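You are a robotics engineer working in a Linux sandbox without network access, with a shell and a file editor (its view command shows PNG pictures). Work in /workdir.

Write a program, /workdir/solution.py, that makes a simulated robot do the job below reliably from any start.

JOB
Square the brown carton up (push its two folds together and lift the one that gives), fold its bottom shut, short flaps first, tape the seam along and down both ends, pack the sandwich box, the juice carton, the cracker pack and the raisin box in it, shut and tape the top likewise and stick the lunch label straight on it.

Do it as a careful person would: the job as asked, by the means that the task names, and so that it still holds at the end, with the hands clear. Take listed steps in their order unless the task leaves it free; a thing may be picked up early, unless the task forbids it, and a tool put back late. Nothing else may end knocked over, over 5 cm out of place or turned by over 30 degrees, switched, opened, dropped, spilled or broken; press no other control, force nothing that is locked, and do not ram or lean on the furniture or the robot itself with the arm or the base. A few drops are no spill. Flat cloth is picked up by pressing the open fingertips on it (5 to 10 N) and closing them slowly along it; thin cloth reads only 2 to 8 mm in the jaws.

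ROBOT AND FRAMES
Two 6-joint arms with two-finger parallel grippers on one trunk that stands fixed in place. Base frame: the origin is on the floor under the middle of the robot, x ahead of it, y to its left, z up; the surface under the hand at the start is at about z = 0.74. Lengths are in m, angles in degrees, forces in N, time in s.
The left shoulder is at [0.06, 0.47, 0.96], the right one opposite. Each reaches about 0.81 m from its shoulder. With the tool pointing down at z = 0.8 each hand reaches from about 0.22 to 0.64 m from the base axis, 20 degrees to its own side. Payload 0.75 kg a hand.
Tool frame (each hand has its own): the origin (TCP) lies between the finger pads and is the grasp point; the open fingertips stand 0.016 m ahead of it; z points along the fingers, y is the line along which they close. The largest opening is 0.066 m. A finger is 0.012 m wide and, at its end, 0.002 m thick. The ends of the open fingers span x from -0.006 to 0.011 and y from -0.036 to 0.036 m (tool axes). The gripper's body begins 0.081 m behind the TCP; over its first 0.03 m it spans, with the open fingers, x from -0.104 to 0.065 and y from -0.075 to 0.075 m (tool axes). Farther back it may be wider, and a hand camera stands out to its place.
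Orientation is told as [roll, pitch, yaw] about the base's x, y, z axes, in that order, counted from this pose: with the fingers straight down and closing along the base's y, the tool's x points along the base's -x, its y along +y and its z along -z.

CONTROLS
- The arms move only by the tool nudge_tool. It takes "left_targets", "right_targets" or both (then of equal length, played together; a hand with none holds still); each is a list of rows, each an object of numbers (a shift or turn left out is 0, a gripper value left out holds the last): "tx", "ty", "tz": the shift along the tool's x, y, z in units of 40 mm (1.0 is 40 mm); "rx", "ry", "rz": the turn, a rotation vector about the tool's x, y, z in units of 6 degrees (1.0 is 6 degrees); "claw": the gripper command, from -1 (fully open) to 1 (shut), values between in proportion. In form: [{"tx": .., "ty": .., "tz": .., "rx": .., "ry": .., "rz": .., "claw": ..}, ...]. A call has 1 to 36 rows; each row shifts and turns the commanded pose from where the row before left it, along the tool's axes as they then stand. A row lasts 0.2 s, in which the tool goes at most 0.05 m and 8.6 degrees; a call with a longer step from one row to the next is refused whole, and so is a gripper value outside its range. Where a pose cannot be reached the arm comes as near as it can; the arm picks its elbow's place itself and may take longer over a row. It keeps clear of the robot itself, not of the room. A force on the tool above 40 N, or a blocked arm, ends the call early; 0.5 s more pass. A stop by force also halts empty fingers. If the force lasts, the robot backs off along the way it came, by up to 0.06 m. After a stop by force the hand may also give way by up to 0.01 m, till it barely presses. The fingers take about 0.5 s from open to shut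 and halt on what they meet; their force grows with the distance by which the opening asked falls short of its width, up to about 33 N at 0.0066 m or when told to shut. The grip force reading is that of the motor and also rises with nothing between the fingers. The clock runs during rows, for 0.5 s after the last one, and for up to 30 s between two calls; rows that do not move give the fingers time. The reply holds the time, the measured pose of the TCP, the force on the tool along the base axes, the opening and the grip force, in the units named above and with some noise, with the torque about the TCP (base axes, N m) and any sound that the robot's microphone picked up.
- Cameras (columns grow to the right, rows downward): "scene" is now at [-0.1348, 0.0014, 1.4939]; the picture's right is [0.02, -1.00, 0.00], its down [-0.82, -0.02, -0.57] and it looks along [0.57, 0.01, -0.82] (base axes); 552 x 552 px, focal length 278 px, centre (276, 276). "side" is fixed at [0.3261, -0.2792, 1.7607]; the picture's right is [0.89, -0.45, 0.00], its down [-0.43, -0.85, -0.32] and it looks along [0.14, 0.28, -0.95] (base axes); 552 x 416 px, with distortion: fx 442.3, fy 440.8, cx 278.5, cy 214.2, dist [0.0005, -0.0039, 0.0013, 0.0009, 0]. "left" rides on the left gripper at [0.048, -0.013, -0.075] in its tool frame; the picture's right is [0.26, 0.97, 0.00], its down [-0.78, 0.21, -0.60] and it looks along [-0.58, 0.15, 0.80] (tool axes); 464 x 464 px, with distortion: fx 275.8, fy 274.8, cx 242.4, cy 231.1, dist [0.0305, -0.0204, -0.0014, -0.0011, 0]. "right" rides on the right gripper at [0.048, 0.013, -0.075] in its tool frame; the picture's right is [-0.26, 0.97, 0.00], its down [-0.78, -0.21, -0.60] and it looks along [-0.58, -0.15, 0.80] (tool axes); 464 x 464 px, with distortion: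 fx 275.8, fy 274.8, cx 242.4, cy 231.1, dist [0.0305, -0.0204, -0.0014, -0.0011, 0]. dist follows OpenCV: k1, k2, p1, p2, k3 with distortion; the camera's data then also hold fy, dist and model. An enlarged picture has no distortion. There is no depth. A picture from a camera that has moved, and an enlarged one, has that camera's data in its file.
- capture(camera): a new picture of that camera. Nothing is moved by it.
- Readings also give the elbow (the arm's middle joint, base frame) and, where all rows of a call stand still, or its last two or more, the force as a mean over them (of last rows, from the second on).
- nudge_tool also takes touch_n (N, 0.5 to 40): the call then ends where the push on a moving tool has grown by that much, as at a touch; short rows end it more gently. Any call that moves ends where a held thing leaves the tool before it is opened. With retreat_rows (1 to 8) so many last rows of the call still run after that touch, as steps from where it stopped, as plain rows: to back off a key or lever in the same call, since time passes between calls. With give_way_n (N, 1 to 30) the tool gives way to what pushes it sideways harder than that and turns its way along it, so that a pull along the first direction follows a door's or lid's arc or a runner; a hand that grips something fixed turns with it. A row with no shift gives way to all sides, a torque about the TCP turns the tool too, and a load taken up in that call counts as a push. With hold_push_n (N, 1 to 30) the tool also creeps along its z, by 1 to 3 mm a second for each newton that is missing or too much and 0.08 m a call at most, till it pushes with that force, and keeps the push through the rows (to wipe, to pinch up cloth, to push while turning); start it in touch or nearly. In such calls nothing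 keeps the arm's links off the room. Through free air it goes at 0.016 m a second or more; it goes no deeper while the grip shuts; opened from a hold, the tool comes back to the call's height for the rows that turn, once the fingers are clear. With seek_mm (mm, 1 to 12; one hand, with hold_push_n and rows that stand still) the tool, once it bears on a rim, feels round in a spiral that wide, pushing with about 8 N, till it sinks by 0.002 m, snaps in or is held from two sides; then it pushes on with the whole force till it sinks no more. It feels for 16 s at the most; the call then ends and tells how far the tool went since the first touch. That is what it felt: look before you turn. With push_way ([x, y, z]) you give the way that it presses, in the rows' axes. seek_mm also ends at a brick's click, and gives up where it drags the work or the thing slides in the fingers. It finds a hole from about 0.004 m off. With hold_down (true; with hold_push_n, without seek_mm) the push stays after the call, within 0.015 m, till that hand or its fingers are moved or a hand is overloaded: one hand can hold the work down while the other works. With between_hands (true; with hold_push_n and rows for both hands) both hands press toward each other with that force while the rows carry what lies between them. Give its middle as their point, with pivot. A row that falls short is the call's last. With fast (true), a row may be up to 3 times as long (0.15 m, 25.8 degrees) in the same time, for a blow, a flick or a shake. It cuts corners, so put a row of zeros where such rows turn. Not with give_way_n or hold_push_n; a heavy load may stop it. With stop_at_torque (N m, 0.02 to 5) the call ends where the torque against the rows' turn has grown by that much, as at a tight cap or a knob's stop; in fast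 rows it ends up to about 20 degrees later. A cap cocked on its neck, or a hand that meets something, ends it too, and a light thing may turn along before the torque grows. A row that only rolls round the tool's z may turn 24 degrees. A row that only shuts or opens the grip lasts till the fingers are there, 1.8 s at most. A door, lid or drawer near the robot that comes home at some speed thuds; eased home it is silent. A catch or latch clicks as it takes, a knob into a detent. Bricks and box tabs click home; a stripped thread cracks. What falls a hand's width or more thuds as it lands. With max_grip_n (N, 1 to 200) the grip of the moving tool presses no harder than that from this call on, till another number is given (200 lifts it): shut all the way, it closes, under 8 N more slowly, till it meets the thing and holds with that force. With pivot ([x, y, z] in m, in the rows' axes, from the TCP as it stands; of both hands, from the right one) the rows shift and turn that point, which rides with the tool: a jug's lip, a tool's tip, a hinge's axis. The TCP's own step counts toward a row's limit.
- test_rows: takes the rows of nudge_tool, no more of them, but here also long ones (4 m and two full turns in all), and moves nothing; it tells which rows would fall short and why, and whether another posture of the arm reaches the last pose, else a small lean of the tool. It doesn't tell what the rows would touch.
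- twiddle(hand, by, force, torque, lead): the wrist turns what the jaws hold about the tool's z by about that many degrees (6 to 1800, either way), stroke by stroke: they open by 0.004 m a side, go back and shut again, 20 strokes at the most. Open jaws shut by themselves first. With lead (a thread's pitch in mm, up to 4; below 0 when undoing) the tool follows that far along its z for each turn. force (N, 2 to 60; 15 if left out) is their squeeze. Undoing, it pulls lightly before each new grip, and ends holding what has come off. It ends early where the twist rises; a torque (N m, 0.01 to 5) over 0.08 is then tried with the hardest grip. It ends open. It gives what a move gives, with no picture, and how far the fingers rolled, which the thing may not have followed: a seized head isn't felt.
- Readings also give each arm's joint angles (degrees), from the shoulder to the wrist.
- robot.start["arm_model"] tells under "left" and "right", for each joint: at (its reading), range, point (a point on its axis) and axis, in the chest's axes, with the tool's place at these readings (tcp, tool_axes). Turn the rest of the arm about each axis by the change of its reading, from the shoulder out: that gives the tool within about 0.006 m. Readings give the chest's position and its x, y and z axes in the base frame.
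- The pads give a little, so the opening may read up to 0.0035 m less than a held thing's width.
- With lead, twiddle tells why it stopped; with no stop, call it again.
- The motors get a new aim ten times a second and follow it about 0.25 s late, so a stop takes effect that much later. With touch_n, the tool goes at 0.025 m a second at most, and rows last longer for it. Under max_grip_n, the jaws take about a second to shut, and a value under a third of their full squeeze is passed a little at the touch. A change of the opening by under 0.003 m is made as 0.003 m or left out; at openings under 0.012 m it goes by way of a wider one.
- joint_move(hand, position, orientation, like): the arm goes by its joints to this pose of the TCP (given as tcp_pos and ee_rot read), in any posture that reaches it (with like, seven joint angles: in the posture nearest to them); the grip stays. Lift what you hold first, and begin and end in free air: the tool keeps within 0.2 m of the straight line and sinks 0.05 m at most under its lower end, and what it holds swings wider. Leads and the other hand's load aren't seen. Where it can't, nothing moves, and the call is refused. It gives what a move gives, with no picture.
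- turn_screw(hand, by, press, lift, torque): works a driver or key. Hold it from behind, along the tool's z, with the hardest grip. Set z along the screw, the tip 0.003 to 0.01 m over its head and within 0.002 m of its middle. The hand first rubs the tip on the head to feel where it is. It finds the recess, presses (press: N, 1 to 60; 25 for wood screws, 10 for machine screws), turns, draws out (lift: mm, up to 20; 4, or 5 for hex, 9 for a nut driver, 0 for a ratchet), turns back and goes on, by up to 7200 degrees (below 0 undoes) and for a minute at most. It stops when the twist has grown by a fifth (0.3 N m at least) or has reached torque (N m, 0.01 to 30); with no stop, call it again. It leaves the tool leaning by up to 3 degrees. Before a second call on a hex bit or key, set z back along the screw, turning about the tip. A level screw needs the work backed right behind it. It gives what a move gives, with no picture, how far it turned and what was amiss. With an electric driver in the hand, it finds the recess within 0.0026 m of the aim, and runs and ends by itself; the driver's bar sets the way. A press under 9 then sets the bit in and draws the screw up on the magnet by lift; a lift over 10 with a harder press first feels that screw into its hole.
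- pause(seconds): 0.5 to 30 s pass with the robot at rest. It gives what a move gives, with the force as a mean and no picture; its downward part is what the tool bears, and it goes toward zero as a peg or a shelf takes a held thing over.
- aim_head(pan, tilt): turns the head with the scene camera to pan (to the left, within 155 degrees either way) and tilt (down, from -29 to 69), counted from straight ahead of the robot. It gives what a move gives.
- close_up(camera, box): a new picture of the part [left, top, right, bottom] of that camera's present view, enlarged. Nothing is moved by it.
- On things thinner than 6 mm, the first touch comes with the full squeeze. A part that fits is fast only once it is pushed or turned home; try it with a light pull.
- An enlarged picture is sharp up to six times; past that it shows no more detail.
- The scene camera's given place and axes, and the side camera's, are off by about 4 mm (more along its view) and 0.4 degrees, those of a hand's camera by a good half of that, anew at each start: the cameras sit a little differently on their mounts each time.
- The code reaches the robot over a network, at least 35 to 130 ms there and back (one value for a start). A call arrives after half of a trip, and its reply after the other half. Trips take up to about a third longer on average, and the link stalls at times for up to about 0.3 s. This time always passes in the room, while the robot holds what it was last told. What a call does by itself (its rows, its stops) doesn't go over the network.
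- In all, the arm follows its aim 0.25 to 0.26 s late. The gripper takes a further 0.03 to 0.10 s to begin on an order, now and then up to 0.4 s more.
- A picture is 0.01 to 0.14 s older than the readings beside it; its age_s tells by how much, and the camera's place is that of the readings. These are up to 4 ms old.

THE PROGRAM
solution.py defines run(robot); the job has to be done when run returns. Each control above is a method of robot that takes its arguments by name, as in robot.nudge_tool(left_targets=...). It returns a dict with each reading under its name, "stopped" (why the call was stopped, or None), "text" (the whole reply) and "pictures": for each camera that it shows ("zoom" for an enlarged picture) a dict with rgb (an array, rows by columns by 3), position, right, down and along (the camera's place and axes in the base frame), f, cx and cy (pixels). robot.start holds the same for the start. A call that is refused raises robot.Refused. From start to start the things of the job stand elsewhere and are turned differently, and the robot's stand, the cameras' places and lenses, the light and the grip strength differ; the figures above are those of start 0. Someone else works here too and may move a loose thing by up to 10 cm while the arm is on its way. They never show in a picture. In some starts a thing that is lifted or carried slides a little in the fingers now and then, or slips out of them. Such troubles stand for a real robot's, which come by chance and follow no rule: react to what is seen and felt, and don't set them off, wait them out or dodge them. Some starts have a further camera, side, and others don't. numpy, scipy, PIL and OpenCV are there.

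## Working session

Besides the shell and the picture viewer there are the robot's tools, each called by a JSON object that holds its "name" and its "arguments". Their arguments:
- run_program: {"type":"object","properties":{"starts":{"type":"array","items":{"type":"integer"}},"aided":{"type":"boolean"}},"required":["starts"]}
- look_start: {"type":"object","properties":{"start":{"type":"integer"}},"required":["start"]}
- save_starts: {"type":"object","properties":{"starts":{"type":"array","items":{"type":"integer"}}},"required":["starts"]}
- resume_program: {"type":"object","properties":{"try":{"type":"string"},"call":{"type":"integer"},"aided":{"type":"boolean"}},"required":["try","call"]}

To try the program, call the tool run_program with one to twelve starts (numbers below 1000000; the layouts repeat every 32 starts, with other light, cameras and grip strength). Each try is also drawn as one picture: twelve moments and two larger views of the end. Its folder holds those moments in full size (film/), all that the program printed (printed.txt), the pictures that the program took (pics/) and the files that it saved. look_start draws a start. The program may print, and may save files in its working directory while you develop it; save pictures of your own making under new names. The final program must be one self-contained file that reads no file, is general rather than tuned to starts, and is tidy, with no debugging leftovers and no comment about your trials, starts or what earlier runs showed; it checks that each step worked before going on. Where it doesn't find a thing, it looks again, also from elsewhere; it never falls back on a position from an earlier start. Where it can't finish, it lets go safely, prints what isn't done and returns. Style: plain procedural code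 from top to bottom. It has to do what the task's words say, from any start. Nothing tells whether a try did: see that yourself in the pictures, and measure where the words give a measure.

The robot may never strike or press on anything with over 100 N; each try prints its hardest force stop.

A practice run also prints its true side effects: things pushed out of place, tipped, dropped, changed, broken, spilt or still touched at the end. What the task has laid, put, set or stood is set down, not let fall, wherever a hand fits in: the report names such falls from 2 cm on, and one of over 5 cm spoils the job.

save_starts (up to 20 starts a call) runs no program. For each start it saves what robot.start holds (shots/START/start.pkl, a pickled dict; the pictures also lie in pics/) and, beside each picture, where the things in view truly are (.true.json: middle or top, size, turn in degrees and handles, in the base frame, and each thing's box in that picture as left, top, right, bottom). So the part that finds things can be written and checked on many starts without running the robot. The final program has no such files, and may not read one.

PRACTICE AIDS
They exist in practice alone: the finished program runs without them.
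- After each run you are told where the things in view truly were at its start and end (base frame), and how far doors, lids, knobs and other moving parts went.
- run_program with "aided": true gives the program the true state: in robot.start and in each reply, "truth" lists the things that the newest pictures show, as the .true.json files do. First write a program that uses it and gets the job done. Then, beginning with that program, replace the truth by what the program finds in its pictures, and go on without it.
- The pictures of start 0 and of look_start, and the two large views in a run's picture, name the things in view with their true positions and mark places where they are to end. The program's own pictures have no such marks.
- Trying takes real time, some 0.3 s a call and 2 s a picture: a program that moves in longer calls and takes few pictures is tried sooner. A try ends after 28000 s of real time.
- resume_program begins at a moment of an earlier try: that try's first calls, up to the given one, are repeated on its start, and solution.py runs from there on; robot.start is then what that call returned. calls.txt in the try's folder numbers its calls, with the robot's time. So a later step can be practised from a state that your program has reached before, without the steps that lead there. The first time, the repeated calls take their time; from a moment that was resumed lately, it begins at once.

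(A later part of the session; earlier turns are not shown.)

```bash
cd /workdir; cat src/10_vision.py src/20_flat.py
```

```text
# ----------------------------------------------------------------- cameras

LENS = vec(0.048, 0, -0.075)  # about where a hand's camera sits in its tool frame


def project(cam, points):
    d = np.asarray(points, float) - cam["position"]
    depth = np.maximum(d @ cam["along"], 0.01)
    x, y = d @ cam["right"] / depth, d @ cam["down"] / depth
    if cam.get("dist") is not None:
        k1, k2, p1, p2, _ = cam["dist"]
        r = np.minimum(x * x + y * y, 1.5)
        gain = 1 + k1 * r + k2 * r * r
        x, y = x * gain + 2 * p1 * x * y + p2 * (r + 2 * x * x), y * gain + p1 * (r + 2 * y * y) + 2 * p2 * x * y
    return np.stack([cam["cx"] + cam["f"] * x, cam["cy"] + cam.get("fy", cam["f"]) * y], -1)


def ray(cam, pixels):
    pixels = np.asarray(pixels, float)
    x = x0 = (pixels[..., 0] - cam["cx"]) / cam["f"]
    y = y0 = (pixels[..., 1] - cam["cy"]) / cam.get("fy", cam["f"])
    if cam.get("dist") is not None:
        k1, k2, p1, p2, _ = cam["dist"]
        for _ in range(3):
            r = x * x + y * y
            gain = 1 + k1 * r + k2 * r * r
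            x, y = (x0 - 2 * p1 * x * y - p2 * (r + 2 * x * x)) / gain, (y0 - p1 * (r + 2 * y * y) - 2 * p2 * x * y) / gain
    return np.multiply.outer(x, cam["right"]) + np.multiply.outer(y, cam["down"]) + cam["along"]


def on_level(cam, pixels, z):
    d = ray(cam, pixels)
    return cam["position"] + d * ((z - cam["position"][2]) / d[..., 2])[..., None]


def carried(cam, by):
    """The camera, moved by a rigid motion."""
    turned = {k: by[1] @ cam[k] for k in ("right", "down", "along")}
    return dict(cam, position=by[0] + by[1] @ cam["position"], **turned)


def remounted(cam, error):
    """The camera, shifted and turned in its own axes."""
    A = np.column_stack([cam["right"], cam["down"], cam["along"]])
    R = turn(A @ error[3:])
    return carried(cam, (cam["position"] - R @ cam["position"] + A @ error[:3], R))


def hand_camera(raw, offset, mount):
    hand, q = raw["hand"], raw["joints"]
    return remounted(carried(raw, compose(forward(hand, q + offset), inverse(forward(hand, q)))), mount)


def raw_hand_picture(hand):
    picture = call("capture", camera=hand)["pictures"][hand]
    return dict(picture, hand=hand, joints=read_joints(hand))


def hand_picture(hand):
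    return hand_camera(raw_hand_picture(hand), S["offset"][hand], S["mount"][hand])


def aim_head(pan, tilt):
    call("aim_head", pan=pan, tilt=tilt)
    S["view"] = call("capture", camera="scene")["pictures"]["scene"]


def raw_head_picture(point, radius):
    view = S["view"]
    half = int(np.clip(radius * view["f"] / ((point - view["position"]) @ view["along"]), 20, 270))
    u, v = np.clip(project(view, point), half, np.array(view["rgb"].shape[1::-1]) - half).astype(int).tolist()
    return call("close_up", camera="scene", box=[u - half, v - half, u + half, v + half])["pictures"]["zoom"]


def head_picture(point, radius):
    """An enlarged picture from the head of what lies round this point."""
    return remounted(raw_head_picture(point, radius), S["head"])


def shades(cam):
    """Per pixel: how far red outweighs blue, how far it outweighs green, and the brightness."""
    if "shades" not in cam:
        f = cv2.GaussianBlur(cam["rgb"].astype(np.float32), (0, 0), 0.7)
        total = f.sum(2) + 12
        cam["shades"] = (f[..., 0] - f[..., 2]) / total, (f[..., 0] - f[..., 1]) / total, total / 3
    return cam["shades"]


def slab(origin, a, b, c):
    return origin + CORNERS @ np.array([a, b, c])


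def cover(cam, solids):
    """The pixels that these convex solids take up."""
    mask = np.zeros(cam["rgb"].shape[:2], np.uint8)
    for solid in solids:
        hull = cv2.convexHull(np.clip(np.round((project(cam, solid) - 0.5) * 8), -3e4, 3e4).astype(np.int32))
        cv2.fillConvexPoly(mask, hull, 1, shift=3)
    return mask > 0


def grown(mask, by):
    kernel = cv2.getStructuringElement(cv2.MORPH_ELLIPSE, (2 * abs(by) + 1,) * 2)
    return (cv2.dilate if by > 0 else cv2.erode)(mask.astype(np.uint8), kernel) > 0


def outline(cam, solids, spacing=5):
    """Points on the outline of the solids: a function that gives them in space, their pixels and their normals."""
    height, width = cam["rgb"].shape[:2]
    sides, owner, share, normals = [], [], [], []
    for k, corners in enumerate(project(cam, solids)):
        hull = cv2.convexHull(corners.astype(np.float32), returnPoints=False).ravel()
        a = corners[hull]
        d = np.roll(a, -1, 0) - a
        length = np.linalg.norm(d, axis=1) + 1e-9
        n = np.c_[d[:, 1], -d[:, 0]] / length[:, None]
        n *= np.sign(((a - corners.mean(0)) * n).sum(1))[:, None]
        sides.append((n, (a * n).sum(1)))
        for i, count in enumerate((np.minimum(length, 600) / spacing).astype(int)):
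            owner += [(k, hull[i], hull[(i + 1) % len(hull)])] * count
            share += [(j + 0.5) / count for j in range(count)]
            normals += [n[i]] * count
    owner, share, normals = np.array(owner, int).reshape(-1, 3), np.array(share)[:, None], np.array(normals).reshape(-1, 2)

    def in_space(s):
        return s[owner[:, 0], owner[:, 1]] * (1 - share) + s[owner[:, 0], owner[:, 2]] * share

    pixels = project(cam, in_space(solids))
    keep = (pixels.min(1) > 3) & (pixels[:, 0] < width - 3) & (pixels[:, 1] < height - 3)
    for k, (n, reach) in enumerate(sides):
        keep &= (((pixels + 0.4 * normals) @ n.T - reach).max(1) > 0) | (owner[:, 0] == k)
    owner, share = owner[keep], share[keep]
    return in_space, pixels[keep], normals[keep]


def edge_offsets(inside, usable, pixels, normals, reach):
    """How far along each normal `inside` turns negative, and whether it does so within reach."""
    s = np.arange(-reach - 3, reach + 3.01, 0.5)
    at = pixels[:, None] + normals[:, None] * s[None, :, None] - 0.5
    at = [at[..., 1], at[..., 0]]
    v = map_coordinates(inside, at, order=1, mode="nearest")
    ok = map_coordinates(usable.astype(np.float32), at, order=1) > 0.9
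    here, there = v[:, 6:-7], v[:, 7:-6]
    edge = (here > 0) & (there <= 0) & (v[:, :-13] > 0) & (v[:, 13:] < 0) & ok[:, :-13] & ok[:, 13:] & ok[:, 6:-7]
    offset = s[6:-7] + 0.5 * here / np.maximum(here - there, 1e-6)
    best = np.arange(len(v)), np.where(edge, np.abs(offset), 1e3).argmin(1)
    return offset[best], edge[best]


def fit_outlines(views, start, spread, reaches, mean=None):
    """Adjust numbers till model outlines lie on the edges seen.

    A view is (model, inside, usable, numbers): model(x) gives a camera and solids and depends on x[numbers].
    Returns the numbers and, per view, the share and the count of outline points that found their edge.
    """
    x, spread = np.array(start, float), np.array(spread, float)
    mean = x.copy() if mean is None else mean
    for reach in reaches:
        blocks = []
        for model, inside, usable, numbers in views:
            in_space, pixels, normals = outline(*model(x))
            offset, found = edge_offsets(inside, usable, pixels, normals, reach)
            slopes = np.zeros((len(pixels), len(x)))
            for i in numbers:
                cam, solids = model(x + np.eye(len(x))[i] * spread[i] / 100)
                slopes[:, i] = ((project(cam, in_space(solids)) - pixels) * normals).sum(1) * 100
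            blocks.append((slopes[found], offset[found], usable[pixels[:, 1].astype(int), pixels[:, 0].astype(int)].sum()))
        J, r, d = np.vstack([b[0] for b in blocks]), np.concatenate([b[1] for b in blocks]), np.zeros(len(x))
        for _ in range(8):
            w = 1 / (1 + ((r - J @ d) / max(0.8, reach / 6)) ** 2) ** 2 / 9
            d = np.linalg.solve(J.T @ (J * w[:, None]) + np.eye(len(x)), J.T @ (w * r) - (x - mean) / spread)
        x += d * spread
    hits = np.array([(np.abs(offset - slopes @ d) < 1.8).sum() for slopes, offset, _ in blocks])
    return x, hits / np.maximum([b[2] for b in blocks], 1), hits


def card_colour(cam, solids):
    """`inside` and `usable` for brown card, from the colours on and round the solids."""
    warm, red, light = shades(cam)
    body = cover(cam, solids)
    on = body & (light > 0.45 * np.percentile(light, 85))
    if on.sum() < 50:
        return np.full(warm.shape, -1, np.float32), np.zeros(warm.shape, bool)
    level = np.median(light[on])
    around = grown(body, 30) & ~body & (light > 0.9 * level)
    plain = np.percentile(warm[around], 30) if around.any() else 0.03
    card = max(np.median(warm[on]), plain + 0.05)
    return warm - (card + plain) / 2, (light > 0.4 * level) & (red < np.median(red[on]) + 0.09)


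def plan_view(cam, centre, half, z, scale):
    """The picture redrawn from above for things at height z, and the place of each of its pixels."""
    dy, dx = np.meshgrid(np.arange(half[1], -half[1], -scale), np.arange(half[0], -half[0], -scale))
    places = np.dstack([centre[0] + dx, centre[1] + dy, np.full_like(dx, z)])
    at = (project(cam, places) - 0.5).astype(np.float32)
    return {"rgb": cv2.remap(cam["rgb"], at[..., 0], at[..., 1], cv2.INTER_LINEAR)}, places


def blobs(mask, least):
    count, labels, stats, _ = cv2.connectedComponentsWithStats(mask.astype(np.uint8), connectivity=4)
    order = sorted(range(1, count), key=lambda k: -stats[k, cv2.CC_STAT_AREA])
    return [labels == k for k in order if stats[k, cv2.CC_STAT_AREA] >= least]


def bounding_box(points):
    """Middle, long side, short side and the long side's direction of the least rectangle round these places."""
    (x, y), (a, b), angle = cv2.minAreaRect((points[:, :2] * 1000).astype(np.float32))
    return vec(x, y, 0) / 1000, max(a, b) / 1000, min(a, b) / 1000, angle if a >= b else angle + 90


# the range of hues, and the least saturation at each of them
COLOURS = {"red": ((-16, 11), (0.28, 0.28)), "orange": ((12, 28), (0.33, 0.33)), "yellow": ((34, 42, 46, 76), (0.62, 0.55, 0.14, 0.14)),
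           "blue": ((-155, -125), (0.27, 0.27)), "green": ((105, 160), (0.25, 0.25)), "tape": ((20, 40), (0.56, 0.56)),
           "card": ((20, 46), (0.2, 0.2))}


def hsv(cam):
    """Hue, saturation and brightness, with the colour cast taken out and the whitest things at about 1."""
    if "hsv" not in cam:
        f = cv2.GaussianBlur(cam["rgb"].astype(np.float32), (0, 0), 0.7) + 1
        top, light = f.max(2), np.percentile(f.max(2), 90)
        plain = (f.min(2) > 0.75 * top) & (top > 0.5 * light) & (top < 250)
        white = np.median(f[plain] / top[plain, None], 0) if plain.sum() > 500 else np.ones(3)
        hue, saturation, value = cv2.split(cv2.cvtColor((f / white / light).astype(np.float32), cv2.COLOR_RGB2HSV))
        cam["hsv"] = wrap(hue), saturation, value
    return cam["hsv"]


def colour(cam, name):
    hue, saturation, value = hsv(cam)
    return ((saturation > np.interp(hue, *COLOURS[name], left=2, right=2)) & (value > 0.13)).astype(np.float32)


def under(cam, weights, solids):
    """The sum of the weights over the pixels that these convex solids take up, and the count of those pixels."""
    points = project(cam, solids) - 0.5
    low = np.clip(np.floor(points.min((0, 1))), 0, weights.shape[::-1]).astype(int)
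    high = np.clip(np.ceil(points.max((0, 1))) + 1, 0, weights.shape[::-1]).astype(int)
    if np.any(high <= low):
        return 0.0, 1
    mask = np.zeros((high - low)[::-1], np.uint8)
    for corners in np.clip(np.round((points - low) * 8), -3e4, 3e4).astype(np.int32):
        cv2.fillConvexPoly(mask, cv2.convexHull(corners), 1, shift=3)
    count = cv2.countNonZero(mask)
    return cv2.mean(weights[low[1]:high[1], low[0]:high[0]], mask)[0] * count, max(count, 1)


def share(cam, weights, solids):
    total, count = under(cam, weights, solids)
    return total / count


def climb(score, start, steps, rounds=5):
    """The numbers near the start that score best, by a pattern search with ever smaller steps."""
    x, best = np.array(start, float), score(np.array(start, float))
    for size in 0.5 ** np.arange(rounds):
        for _ in range(12):
            before = best
            for d in np.diag(steps)[np.array(steps) > 0] * size:
                for sign in (1, -1):
                    value = score(x + sign * d)
                    if value > best:
                        x, best = x + sign * d, value
                        break
            if best == before:
                break
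    return x, best


def scattered(cam, mask, near, radius, spacing):
    """Places round this one and level with it, so far apart, that are seen on the mask."""
    offsets = np.arange(-radius, radius + 1e-6, spacing)
    plan = near + np.stack(np.meshgrid(offsets, offsets, [0]), -1).reshape(-1, 3)
    at = project(cam, plan) - 0.5
    return plan[(map_coordinates(mask, [at[:, 1], at[:, 0]], order=1) > 0.5) & (np.linalg.norm(plan - near, axis=1) <= radius)]


def best_of(score, starts, steps, keep=3):
    """Climb from the most promising starts."""
    return max([climb(score, x, steps, 3) for x in sorted(starts, key=score)[-keep:]], key=lambda found: found[1], default=(None, -9))


def looking_at(hand, point, way, distance):
    """The tool pose from which the hand's camera looks this way at the point."""
    R = axes(way, x=-Z) @ axes(vec(-0.58, -0.15 * SIDE[hand], 0.8), x=X).T
    return point - distance * way - R @ LENS, R


def views_of(hand, point, radius):
    """Pictures of what lies round this point: from the head, and then from a hand above it."""
    yield head_picture(point, radius)
    park(*HANDS)
    yield head_picture(point, radius)
    for azimuth, tilt in ((0, 15), (-40, 35), (40, 35)):
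        q = ease(hand, [looking_at(hand, point, heading(bearing(hand, point) + azimuth, tilt), 0.42)])[0]
        if q is not None:
            travel(hand, q)
            yield hand_picture(hand)


def seek(name, find, hand, point, radius):
    for cam in views_of(hand, point, radius):
        found = find(cam)
        if found is not None:
            return found
    raise Trouble(f"the {name} is not to be seen")


# ------------------------------------------- the flat carton and calibration

LONG, SHORT, HIGH, FLAP, CARD = 0.21, 0.15, 0.101, 0.0755, 0.004
TIP = HIGH / 2 + FLAP
FLAT = (0.18, TIP)  # half the sides of the flat carton


def flat_solids(x, y, yaw):
    """The walls and flaps of the flat carton; yaw runs from its left fold to its right one."""
    short, long, left, solids = SHORT * vec(cosd(2), 0, sind(2)), LONG * X, vec(-0.18, 0, CARD), []
    for start, along, half in ((-0.18 * X, long, TIP), (0.03 * X, short, TIP - CARD), (left, short, TIP - CARD), (left + short, long, TIP)):
        solids.append(slab(start - HIGH / 2 * Y, along, HIGH * Y, CARD * Z))
        solids.append(slab(start + 0.003 * unit(along) - half * Y, along - 0.006 * unit(along), 2 * half * Y, CARD * Z))
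    return np.array(solids) @ rz(yaw).T + vec(x, y, TABLE)


def rough_flat_carton(cam):
    """The flat carton as the largest even brown rectangle on the table."""
    plan, places = plan_view(cam, vec(0.42, -0.03), (0.32, 0.42), TABLE + 0.01, 0.003)
    warm, red, light = shades(plan)
    bright = light > 0.75 * np.percentile(light, 90)
    table = np.percentile(warm[bright], 25)
    best = None
    for step_up in (0.04, 0.07, 0.1):
        brown = (warm > table + step_up) & (red < 0.72 * warm + 0.02) & (light > 0.5 * np.percentile(light, 90))
        brown = grown(grown(grown(brown, 2), -14), 12)
        for blob in blobs(brown, 3000)[:2]:
            middle, a, b, angle = bounding_box(places[blob])
            miss = abs(a - 0.357) + abs(b - 0.252)
            if best is None or miss < best[0]:
                best = miss, vec(middle[0], middle[1], wrap(angle + 90, 180) - 90)
    return best[1] if best and best[0] < 0.14 else None


def find_flat_carton():
    for _ in range(3):
        raw = raw_head_picture(vec(0.42, -0.03, TABLE), 0.36)
        cam = remounted(raw, S["head"])
        guess = rough_flat_carton(cam)
        if guess is not None:
            view = (lambda x: (cam, flat_solids(*x)), *card_colour(cam, flat_solids(*guess)), range(3))
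            x, agreement, _ = fit_outlines([view], guess, (0.03, 0.03, 10), (30, 20, 10, 5, 3))
            if agreement[0] > 0.3:
                return x, raw
        park(*HANDS)
    raise Trouble("the flat carton is not to be seen")


def calibration_poses(hand, middle):
    """Well-spread postures of the wrist from which the hand's camera has the whole carton in view."""
    s = SIDE[hand]
    sight = vec(-0.44, -0.19 * s, 0.88)
    options = []
    for azimuth in range(-180, 180, 30):
        for tilt in (15, 35, 50):
            way = heading(bearing(hand, middle) + azimuth, tilt)
            for roll in range(0, 360, 45):
                R = axes(way, x=Z + 0.01 * X) @ rz(roll) @ axes(sight, x=X).T
                pose = (middle - 0.4 * way - R @ LENS, R)
                if 0.2 < pose[0][0] < 0.5 and pose[0][2] > 0.92 and s * pose[0][1] < 0.1 and R[2, 2] < 0.1:
                    options += [(q, pose) for q in postures(hand, pose, 8) if abs(q[3]) < 100 and abs(q[4]) > 20 and q[2] > 40]
    chosen = []
    for wish in ((0, 80, 0), (70, 60, 90), (-20, 60, 140), (-70, 50, -30), (0, 45, -120), (40, -45, 60)):
        chosen.append(min(options, key=lambda o: norm((o[0][3:] - wish) * (1, 1.3, 0.6))))
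    return chosen


def calibrate():
    """Find the offsets of the joints and of the cameras by looking at the flat carton with all of them."""
    park(*HANDS)
    aim_head(0, 50)
    flat, raw = find_flat_carton()
    shots = {}
    for hand in HANDS + HANDS:
        if hand in shots:
            continue
        pictures = []
        for q, pose in calibration_poses(hand, vec(flat[0], flat[1], TABLE)):
            travel(hand, q)
            pictures.append(raw_hand_picture(hand))
        park(hand)
        before, (flat, raw) = flat, find_flat_carton()
        if norm((flat - before) * (1, 1, 0.003)) < 0.004:
            shots[hand] = (flat, raw, pictures)
    if len(shots) < 2:
        raise Trouble("the carton does not lie still")
    solve_calibration(shots)


def solve_calibration(shots):
    spread = np.r_[[0.004] * 3, [0.4] * 3, np.tile(np.r_[0.02, 0.02, 3, 1, 0.5, 0.5, 3, 1.5, 3, [0.0023] * 3, [0.25] * 3], 2)]
    start, views = np.zeros(36), []
    for k, (hand, (flat, raw, pictures)) in zip((6, 21), shots.items()):
        start[k:k + 3] = flat
        solids = flat_solids(*flat)
        views.append((lambda x, k=k, raw=raw: (remounted(raw, x[:6]), flat_solids(*x[k:k + 3])),
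                      *card_colour(raw, solids), [*range(6), *range(k, k + 3)]))
        for p in pictures:
            views.append((lambda x, k=k, p=p: (hand_camera(p, x[k + 3:k + 9], x[k + 9:k + 15]), flat_solids(*x[k:k + 3])),
                          *card_colour(p, solids), range(k, k + 15)))
    x, agreement, _ = fit_outlines(views, start, spread, (40, 30, 18, 10, 5, 3, 3))
    if np.median(agreement) < 0.5:
        raise Trouble("the cameras do not agree about the carton")
    S["head"] = x[:6]
    for k, hand in zip((6, 21), shots):
        S["offset"][hand], S["mount"][hand] = x[k + 3:k + 9], x[k + 9:k + 15]
        S["aim"][hand] = S["aim"][hand] + S["offset"][hand]
    note_carton("on its side", x[21:24], 88)
    note("calibrated", np.median(agreement))
```

```bash
cd /workdir; cat src/30_things.py src/40_carton.py
```

```text
# --------------------------------------------------------- the loose things

def block(centre, sides):
    return (centre + (CORNERS - 0.5) * sides)[None]


def drum(x, y, radius, low, high):
    return np.array([[(x + radius * cosd(a), y + radius * sind(a), z) for a in range(0, 360, 18) for z in (low, high)]])


def lying(x, z):
    """The pose of a thing from its place and yaw on the table."""
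    return vec(x[0], x[1], z), rz(x[2])


def numbers_of(pose):
    return vec(pose[0][0], pose[0][1], atand(pose[1][1, 0], pose[1][0, 0]))


PACKS = {"sandwich box": ("yellow", vec(0.125, 0.052, 0.04)), "juice carton": ("orange", vec(0.118, 0.047, 0.038)),
         "cracker pack": ("blue", vec(0.1, 0.045, 0.028)), "raisin box": ("red", vec(0.062, 0.042, 0.022))}
TRAY_TOP, GUN_LEVEL, LABEL_LEVEL = TABLE + 0.004, TABLE + 0.029, TABLE + 0.075
LEFT_SIDE, RIGHT_SIDE = vec(0.42, 0.33, TABLE), vec(0.43, -0.33, TABLE)
ROLLER, ROLLER_RADIUS = vec(0.1415, -0.0505, 0), 0.012
HANDLE = block(vec(-0.093, -0.017, 0), (0.128, 0.02, 0.03))
ROLL, HUB = drum(0.033, 0.0105, 0.054, -0.023, 0.025), drum(0.033, 0.0105, 0.037, 0.024, 0.025)
LABEL, LABEL_BAND = block(0 * X, (0.114, 0.076, 0)), block(0.045 * X, (0.024, 0.076, 0))


def settle(cam, parts, pose, steps=(0.004, 0.004, 2)):
    """The pose on the table, near this one, at which the solids of all parts best cover their weights."""
    def score(x):
        return sum(under(cam, weights, placed(lying(x, pose[0][2]), solids))[0] for weights, solids in parts)

    return lying(climb(score, numbers_of(pose), steps)[0], pose[0][2])


def stands_out(cam, mask, pose, solid, margin):
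    """How much more of the mask lies on the solid than on and round it."""
    wider = solid + np.sign(solid - solid.mean(1)) * (margin, margin, 0)
    return share(cam, mask, placed(pose, solid)) - share(cam, mask, placed(pose, wider))


def pack_mask(cam, name, near):
    """The patches of a pack's colour and of about its size, their white stripes and letters filled in."""
    mask = np.zeros(cam["rgb"].shape[:2], bool)
    for patch in blobs(colour(cam, PACKS[name][0]), 30):
        if bounding_box(on_level(cam, np.argwhere(patch)[::3, ::-1], near[2]))[1] < 0.21:
            mask |= patch
    stripe = int(min(0.012 * cam["f"] / norm(near - cam["position"]), 35))
    return grown(grown(mask, stripe), -stripe).astype(np.float32)


def find_pack(cam, name, near, radius):
    solid = block(0 * X, PACKS[name][1])
    near = vec(near[0], near[1], TRAY_TOP + PACKS[name][1][2] / 2)
    own = pack_mask(cam, name, near)
    starts = [vec(p[0], p[1], yaw) for p in scattered(cam, own, near, radius, 0.014) for yaw in range(0, 180, 30)]
    x, score = best_of(lambda x: stands_out(cam, own, lying(x, near[2]), solid, 0.018), starts, (0.008, 0.008, 8))
    return settle(cam, [(own - 0.3, solid)], lying(x, near[2])) if score > 0.25 else None


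def note_pack(name, pose):
    S["at"][name] = pose
    mark(name, pose, -PACKS[name][1] / 2, PACKS[name][1] / 2)


def look_for_packs():
    """Find the one blue thing, and then the other packs and the tray beside it."""
    blue = seek("cracker pack", lambda cam: find_pack(cam, "cracker pack", LEFT_SIDE, 0.36), "left", LEFT_SIDE, 0.34)[0]
    for name in PACKS:
        note_pack(name, seek(name, lambda cam: find_pack(cam, name, blue, 0.18), "left", blue, 0.24))
    a, b = S["at"]["sandwich box"][0], S["at"]["raisin box"][0]
    mark("tray", lying([*(a + b)[:2] / 2, atand(*(a - b)[1::-1])], TABLE), (-0.148, -0.085, 0), (0.152, 0.085, 0.01))


def gun_parts(cam):
    red, tape = colour(cam, "red"), colour(cam, "tape")
    return [(2 * red - 1, HANDLE), (red - 0.5, HUB), (np.maximum(red, tape) - 0.5, ROLL)]


def find_gun(cam):
    red, tape = colour(cam, "red"), colour(cam, "tape")

    def score(x):
        pose = lying(x, GUN_LEVEL)
        return stands_out(cam, red, pose, HANDLE, 0.02) + share(cam, red, placed(pose, HUB)) / 2 + share(cam, tape, placed(pose, ROLL))

    handles = scattered(cam, red, vec(0.35, -0.28, GUN_LEVEL), 0.3, 0.016)
    x, best = best_of(score, [vec(*(p - rz(yaw) @ HANDLE[0].mean(0))[:2], yaw) for p in handles for yaw in range(-150, -20, 15)], (0.008, 0.008, 4))
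    return settle(cam, gun_parts(cam), lying(x, GUN_LEVEL)) if best > 1.15 else None


def note_gun(pose):
    S["at"]["gun"] = pose
    mark("gun", pose, (-0.03, -0.06, -0.029), (0.154, 0.065, 0.029))
    mark("gun handle", pose, (-0.157, -0.027, -0.029), (-0.03, -0.007, 0.015))


def look_for_gun():
    near = seek("tape gun", find_gun, "right", RIGHT_SIDE, 0.33)
    cam = head_picture(near[0], 0.18)
    note_gun(settle(cam, gun_parts(cam), near))


def label_parts(cam):
    green = colour(cam, "green")
    return [(np.maximum(green, hsv(cam)[2] > 0.68) - 0.5, LABEL), (green - 0.5, LABEL_BAND)]


def find_label(cam, near, radius, yaws=range(-75, 76, 15)):
    """The label lying level with this place; its x runs from the white end to the green one."""
    parts, bands = label_parts(cam), scattered(cam, colour(cam, "green"), near, radius, 0.01)
    starts = [vec(*(p - 0.045 * heading(yaw))[:2], yaw) for p in bands for yaw in yaws]
    x, score = best_of(lambda x: sum(share(cam, weights, placed(lying(x, near[2]), solid)) for weights, solid in parts), starts, (0.006, 0.006, 6))
    return settle(cam, parts, lying(x, near[2])) if score > 0.45 else None


def look_for_feeder():
    near = seek("label", lambda cam: find_label(cam, vec(0.53, -0.3, LABEL_LEVEL), 0.3), "right", RIGHT_SIDE, 0.33)
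    cam = head_picture(near[0], 0.11)
    S["at"]["label"] = settle(cam, label_parts(cam), near)
    mark("feeder", S["at"]["label"], (-0.057, -0.06, -0.075), (0.086, 0.06, 0.001))


def look_for_table_edge():
    """Find where the bright table top begins in front of the robot, and keep the work off its back."""
    plan, places = plan_view(head_picture(vec(0.3, 0, TABLE), 0.45), vec(0.3, 0), (0.14, 0.4), TABLE, 0.003)
    light = shades(plan)[2]
    bright = (light > 0.8 * np.percentile(light[:15], 85)).mean(1) > 0.1
    S["edge"] = places[np.argmin(np.r_[bright[:-1], False]), 0, 0]
    back = max(0.58, S["edge"] + 0.34, footprint(S["carton"], FLAT)[:, 0].max() + 0.01)
    mark("back", (back * X + TABLE * Z, np.eye(3)), (0, -0.22), (0.3, 0.21, 0.27))


def survey():
    look_for_table_edge()
    look_for_packs()
    look_for_gun()
    look_for_feeder()


# -------------------------------------------------------- seeing the carton
# Its axes: the origin in the middle of the walls, x along the seam, z toward the end that is being worked on.
# Its numbers: place and yaw, the skew of its short walls, the angles of the two short and the two long flaps at that end.

ON_FLAPS, ON_BOTTOM, ON_SIDE, ON_END = TABLE + vec(0.126, 0.052, 0.079, 0.109)  # heights of the origin
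END, FLANK, LID = 0.109, 0.079, 0.053  # from the origin to a short wall, a long wall and the shut flaps
SHORT_RIM, LONG_RIM = 0.0465, 0.0505  # from the origin to the flaps' hinges
OPEN, SHUT = (0, 0, 0, 0), (90, 90, 90, 90)
HIDDEN = 0.232  # up to here the robot itself hides the table from its head
TOWARD_ROBOT = (np.zeros(3), ry(-90))
EDGES = np.array([(0, 4), (1, 5), (2, 6), (3, 7), (0, 1), (2, 3), (4, 5), (6, 7)])  # the long edges of a plate


def carton_plates(skew, upper, lower):
    """The walls and the flaps in the carton's axes; long flaps that are folded press the short ones down."""
    upper = np.r_[np.maximum(upper[:2], np.interp(max(upper[2:]), (15, 30, 90), (-90, 80, 90))), upper[2:]]
    slant, plates = vec(sind(skew), cosd(skew), 0), []
    for k, s in enumerate((-1, 1, -1, 1)):
        along, length, rim, middle = (slant, SHORT, SHORT_RIM, s * LONG / 2 * X) if k < 2 else (-X, LONG, LONG_RIM, s * SHORT / 2 * slant)
        out = s * vec(along[1], -along[0], 0)
        hinge = middle + CARD / 2 * out
        plates.append((hinge, length * along, CARD * out, 2 * rim * Z))
        for up, angle in ((Z, upper[k]), (-Z, lower[k])):
            way, face = cosd(angle) * up - sind(angle) * out, sind(angle) * up + cosd(angle) * out
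            plates.append((hinge + rim * up + FLAP / 2 * way, (length - 0.006) * along, CARD * face, FLAP * way))
    plates = np.array(plates)
    return plates[:, :1] + (CORNERS - 0.5) @ plates[:, 1:]


def carton_shape(stance, x):
    height, R, lower = {"on its side": (TABLE + SHORT / 2 * cosd(x[3]) + CARD, rx(90), OPEN), "bottom up": (ON_FLAPS, np.eye(3), OPEN),
                        "on its end": (ON_END, ry(-90) @ rz(x[3]), SHUT), "upright": (ON_BOTTOM, np.eye(3), SHUT)}[stance]
    return placed((vec(x[0], x[1], height), rz(x[2]) @ R), carton_plates(x[3], x[4:], lower))


def edge_points(plates):
    a, b = plates[:, EDGES[:, 0], None], plates[:, EDGES[:, 1], None]
    return a + (b - a) * np.linspace(0.05, 0.95, 10)[:, None]


def in_sight(cam, plates):
    """Which points on the plates' edges neither a plate nor the robot hides."""
    points, middles = edge_points(plates), plates.mean(1)[:, None]
    to_cube = np.linalg.inv(plates[:, [4, 2, 1]] - plates[:, :1])
    start = (points.reshape(-1, 3) - middles) @ to_cube
    way = (cam["position"] - middles) @ to_cube - start + 1e-9
    half = np.sign(way) * (0.498, 0.45, 0.498)
    hidden = np.maximum(((-half - start) / way).max(2), 0) < ((half - start) / way).min(2)
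    return ~hidden.any(0).reshape(points.shape[:3]) & (on_level(cam, project(cam, points), TABLE)[..., 0] > HIDDEN)


def carton_clues(cam):
    """Per pixel: whether it shows card, and the doubled direction of the edges near it, spread ever less widely."""
    if "clues" not in cam:
        card = colour(cam, "card")
        in_view = on_level(cam, np.dstack(np.indices(card.shape)[::-1]), TABLE)[..., 0] > HIDDEN
        light = np.sqrt(cv2.GaussianBlur(cam["rgb"].astype(np.float32).mean(2), (0, 0), 0.8) + 10)
        gx, gy = (cv2.Sobel(light, -1, *order) * 100 for order in ((1, 0), (0, 1)))
        lines = (cv2.Canny(gx.astype(np.int16), gy.astype(np.int16), 80, 130, L2gradient=True) > 0) * np.exp(2j * np.arctan2(gy, gx))
        fields = [2.5 * s * cv2.GaussianBlur(np.dstack([lines.real, lines.imag]).astype(np.float32), (0, 0), s) for s in (5, 2.5, 1)]
        cam["clues"] = card - (1 - card) * (hsv(cam)[2] > 0.3) * in_view, fields
    return cam["clues"]


def likeness(cam, plates, sharpness=2, shown=None):
    """How well the plates cover the card in the picture and lie on its edges, in pixels."""
    card, fields = carton_clues(cam)
    pixels = project(cam, edge_points(plates)).astype(np.float32) - 0.5
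    along = (pixels[:, :, 1:2] - pixels[:, :, :1]) @ (1, 1j) + 1e-9
    found = cv2.remap(fields[sharpness], pixels.reshape(-1, 10, 2), None, cv2.INTER_LINEAR).reshape(pixels.shape) @ (1, -1j)
    match = np.clip(-(found * (along / np.abs(along)) ** 2).real, 0, 1)
    return under(cam, card, plates)[0] + 2 * (np.abs(along) * (match - 0.4))[in_sight(cam, plates) if shown is None else shown].sum()


def mismatch(cam, plates):
    """The share of the picture along the plates' outline that is wrongly card or wrongly none."""
    card, body = carton_clues(cam)[0], grown(grown(cover(cam, plates), 4), -4)
    rim = np.r_[-card[grown(body, -2) & ~grown(body, -14)], card[grown(body, 14) & ~grown(body, 2)]]
    return (rim > 0).sum() / max((rim != 0).sum(), 1) if body.any() and (card[body] > 0).mean() > 0.4 else 1.0


def fit_carton(cam, stance, start, free=True):
    """The numbers near the start that suit the picture best; unless `free`, only place and yaw change."""
    steps = np.r_[0.008, 0.008, 4, (6, 0, 0, 0, 0) if stance == "on its side" else (2, 6, 6, 6, 6)] * np.maximum(np.arange(8) < 3, free)
    x = climb(lambda x: under(cam, carton_clues(cam)[0], carton_shape(stance, x))[0], start, np.r_[0.012, 0.012, 6, [0] * 5], 2)[0]
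    for sharpness in range(3):
        def score(x, shown=None):
            return likeness(cam, carton_shape(stance, x), sharpness, shown) - np.abs(x - start)[3:].sum()

        for flaps in ((4, 5), (6, 7), 4, 5, 6, 7) if steps[4] and sharpness < 2 else ():
            x = max([x] + [np.where(np.isin(range(8), flaps), angle, x) for angle in range(0, 91, 9)], key=score)
        shown = in_sight(cam, carton_shape(stance, x))
        x = climb(lambda x: score(x, shown), x, steps / 2 ** sharpness, 2)[0]
    return x


def note_carton(stance, place, skew=0, flaps=OPEN):
    S["stance"], S["carton"], S["skew"], S["flaps"] = stance, np.array(place[:3], float), skew, np.array(flaps, float)
    corners = carton_shape(stance, np.r_[0, 0, 0, skew, flaps]).reshape(-1, 3)
    mark("carton", lying(place, 0), corners.min(0), corners.max(0))


def carton_picture():
    return head_picture(vec(*S["carton"][:2], TABLE + 0.08), 0.29)


def see_carton(*stances):
    """Find in which of these stances the carton is, and where."""
    park(*HANDS)
    for far in (0, 0.07, 0.14):
        cam, fits = carton_picture(), []
        for stance in stances:
            forms = [(skew, *OPEN) for skew in (88, 45, 0, -30)] if stance == "on its side" else [(0, *S["flaps"] * (stance == S["stance"]))]
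            starts = [np.r_[S["carton"] + (a, b, yaw), form] for form in forms for a in {-far, 0, far} for b in {-far, 0, far}
                      for yaw in (range(-75, 91, 15) if far else [0])]
            starts.sort(key=lambda x: under(cam, carton_clues(cam)[0], carton_shape(stance, x))[0])
            for x in (fit_carton(cam, stance, start) for start in starts[-4:]):
                fits.append((likeness(cam, carton_shape(stance, x)), stance, x))
        _, stance, x = max(fits, key=lambda fit: fit[0])
        seen(cam, fits)
        if mismatch(cam, carton_shape(stance, x)) < (0.12 if far else 0.07):
            note_carton(stance, x, x[3], x[4:])
            return stance
    raise Trouble("the carton is not to be seen " + " or ".join(stances))


def see_standing(stance, facing):
    """The pose of the standing carton, its x about the given way."""
    see_carton(stance)
    if abs(wrap(S["carton"][2] - facing)) > 90:
        note_carton(stance, S["carton"] + (0, 0, 180), S["skew"], S["flaps"][[1, 0, 3, 2]])
    S["carton"][2] = facing + wrap(S["carton"][2] - facing)
    return lying(S["carton"], ON_BOTTOM if stance == "upright" else ON_FLAPS)


def confirm_carton():
    """With the hands all but on the carton, see that it is still where it was."""
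    cam, before = carton_picture(), np.r_[S["carton"], S["skew"], S["flaps"]]
    now = fit_carton(cam, S["stance"], before, free=False)
    gain = likeness(cam, carton_shape(S["stance"], now)) - likeness(cam, carton_shape(S["stance"], before))
    note("confirm", ((now - before)[:3] * (1000, 1000, 1)).round(), round(gain))
    if norm((now - before)[:3] * (1, 1, 0.002)) > 0.009 and gain > 1000:
        S["carton"] = now[:3]
        raise Trouble("the carton has been moved")


# ------------------------------------------------- choosing where to work

def best_place(cost, wish, steps):
    """The numbers near those wished for at which the cost is least."""
    def score(x):
        return -cost(x) - 0.02 * np.sum(((x - wish) / np.maximum(steps, 1e-9)) ** 2)

    x, value = climb(score, wish, steps, 3)
    if value < -2:
        others = [wish + 3 * (vec(*k) - 1) * steps for k in np.ndindex(*[3] * len(wish))]
        x, value = max((x, value), best_of(score, others, steps, 2), key=lambda found: found[1])
    note("place", x, round(cost(x), 2))
    return x


def cramped(x, support):
    """A penalty for a standing carton that is near other things, or whose middle is not so far in from the table's edge."""
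    ground = footprint(x, (END, FLANK))
    return 4 * crowding(ground) + 4 * lack(gap_to(ground, BODY), 0.01) + 20 * lack(x[0] - S["edge"], support)


def strains(ways):
    return sum(strain(hand, way) for hand, way in ways.items())
```

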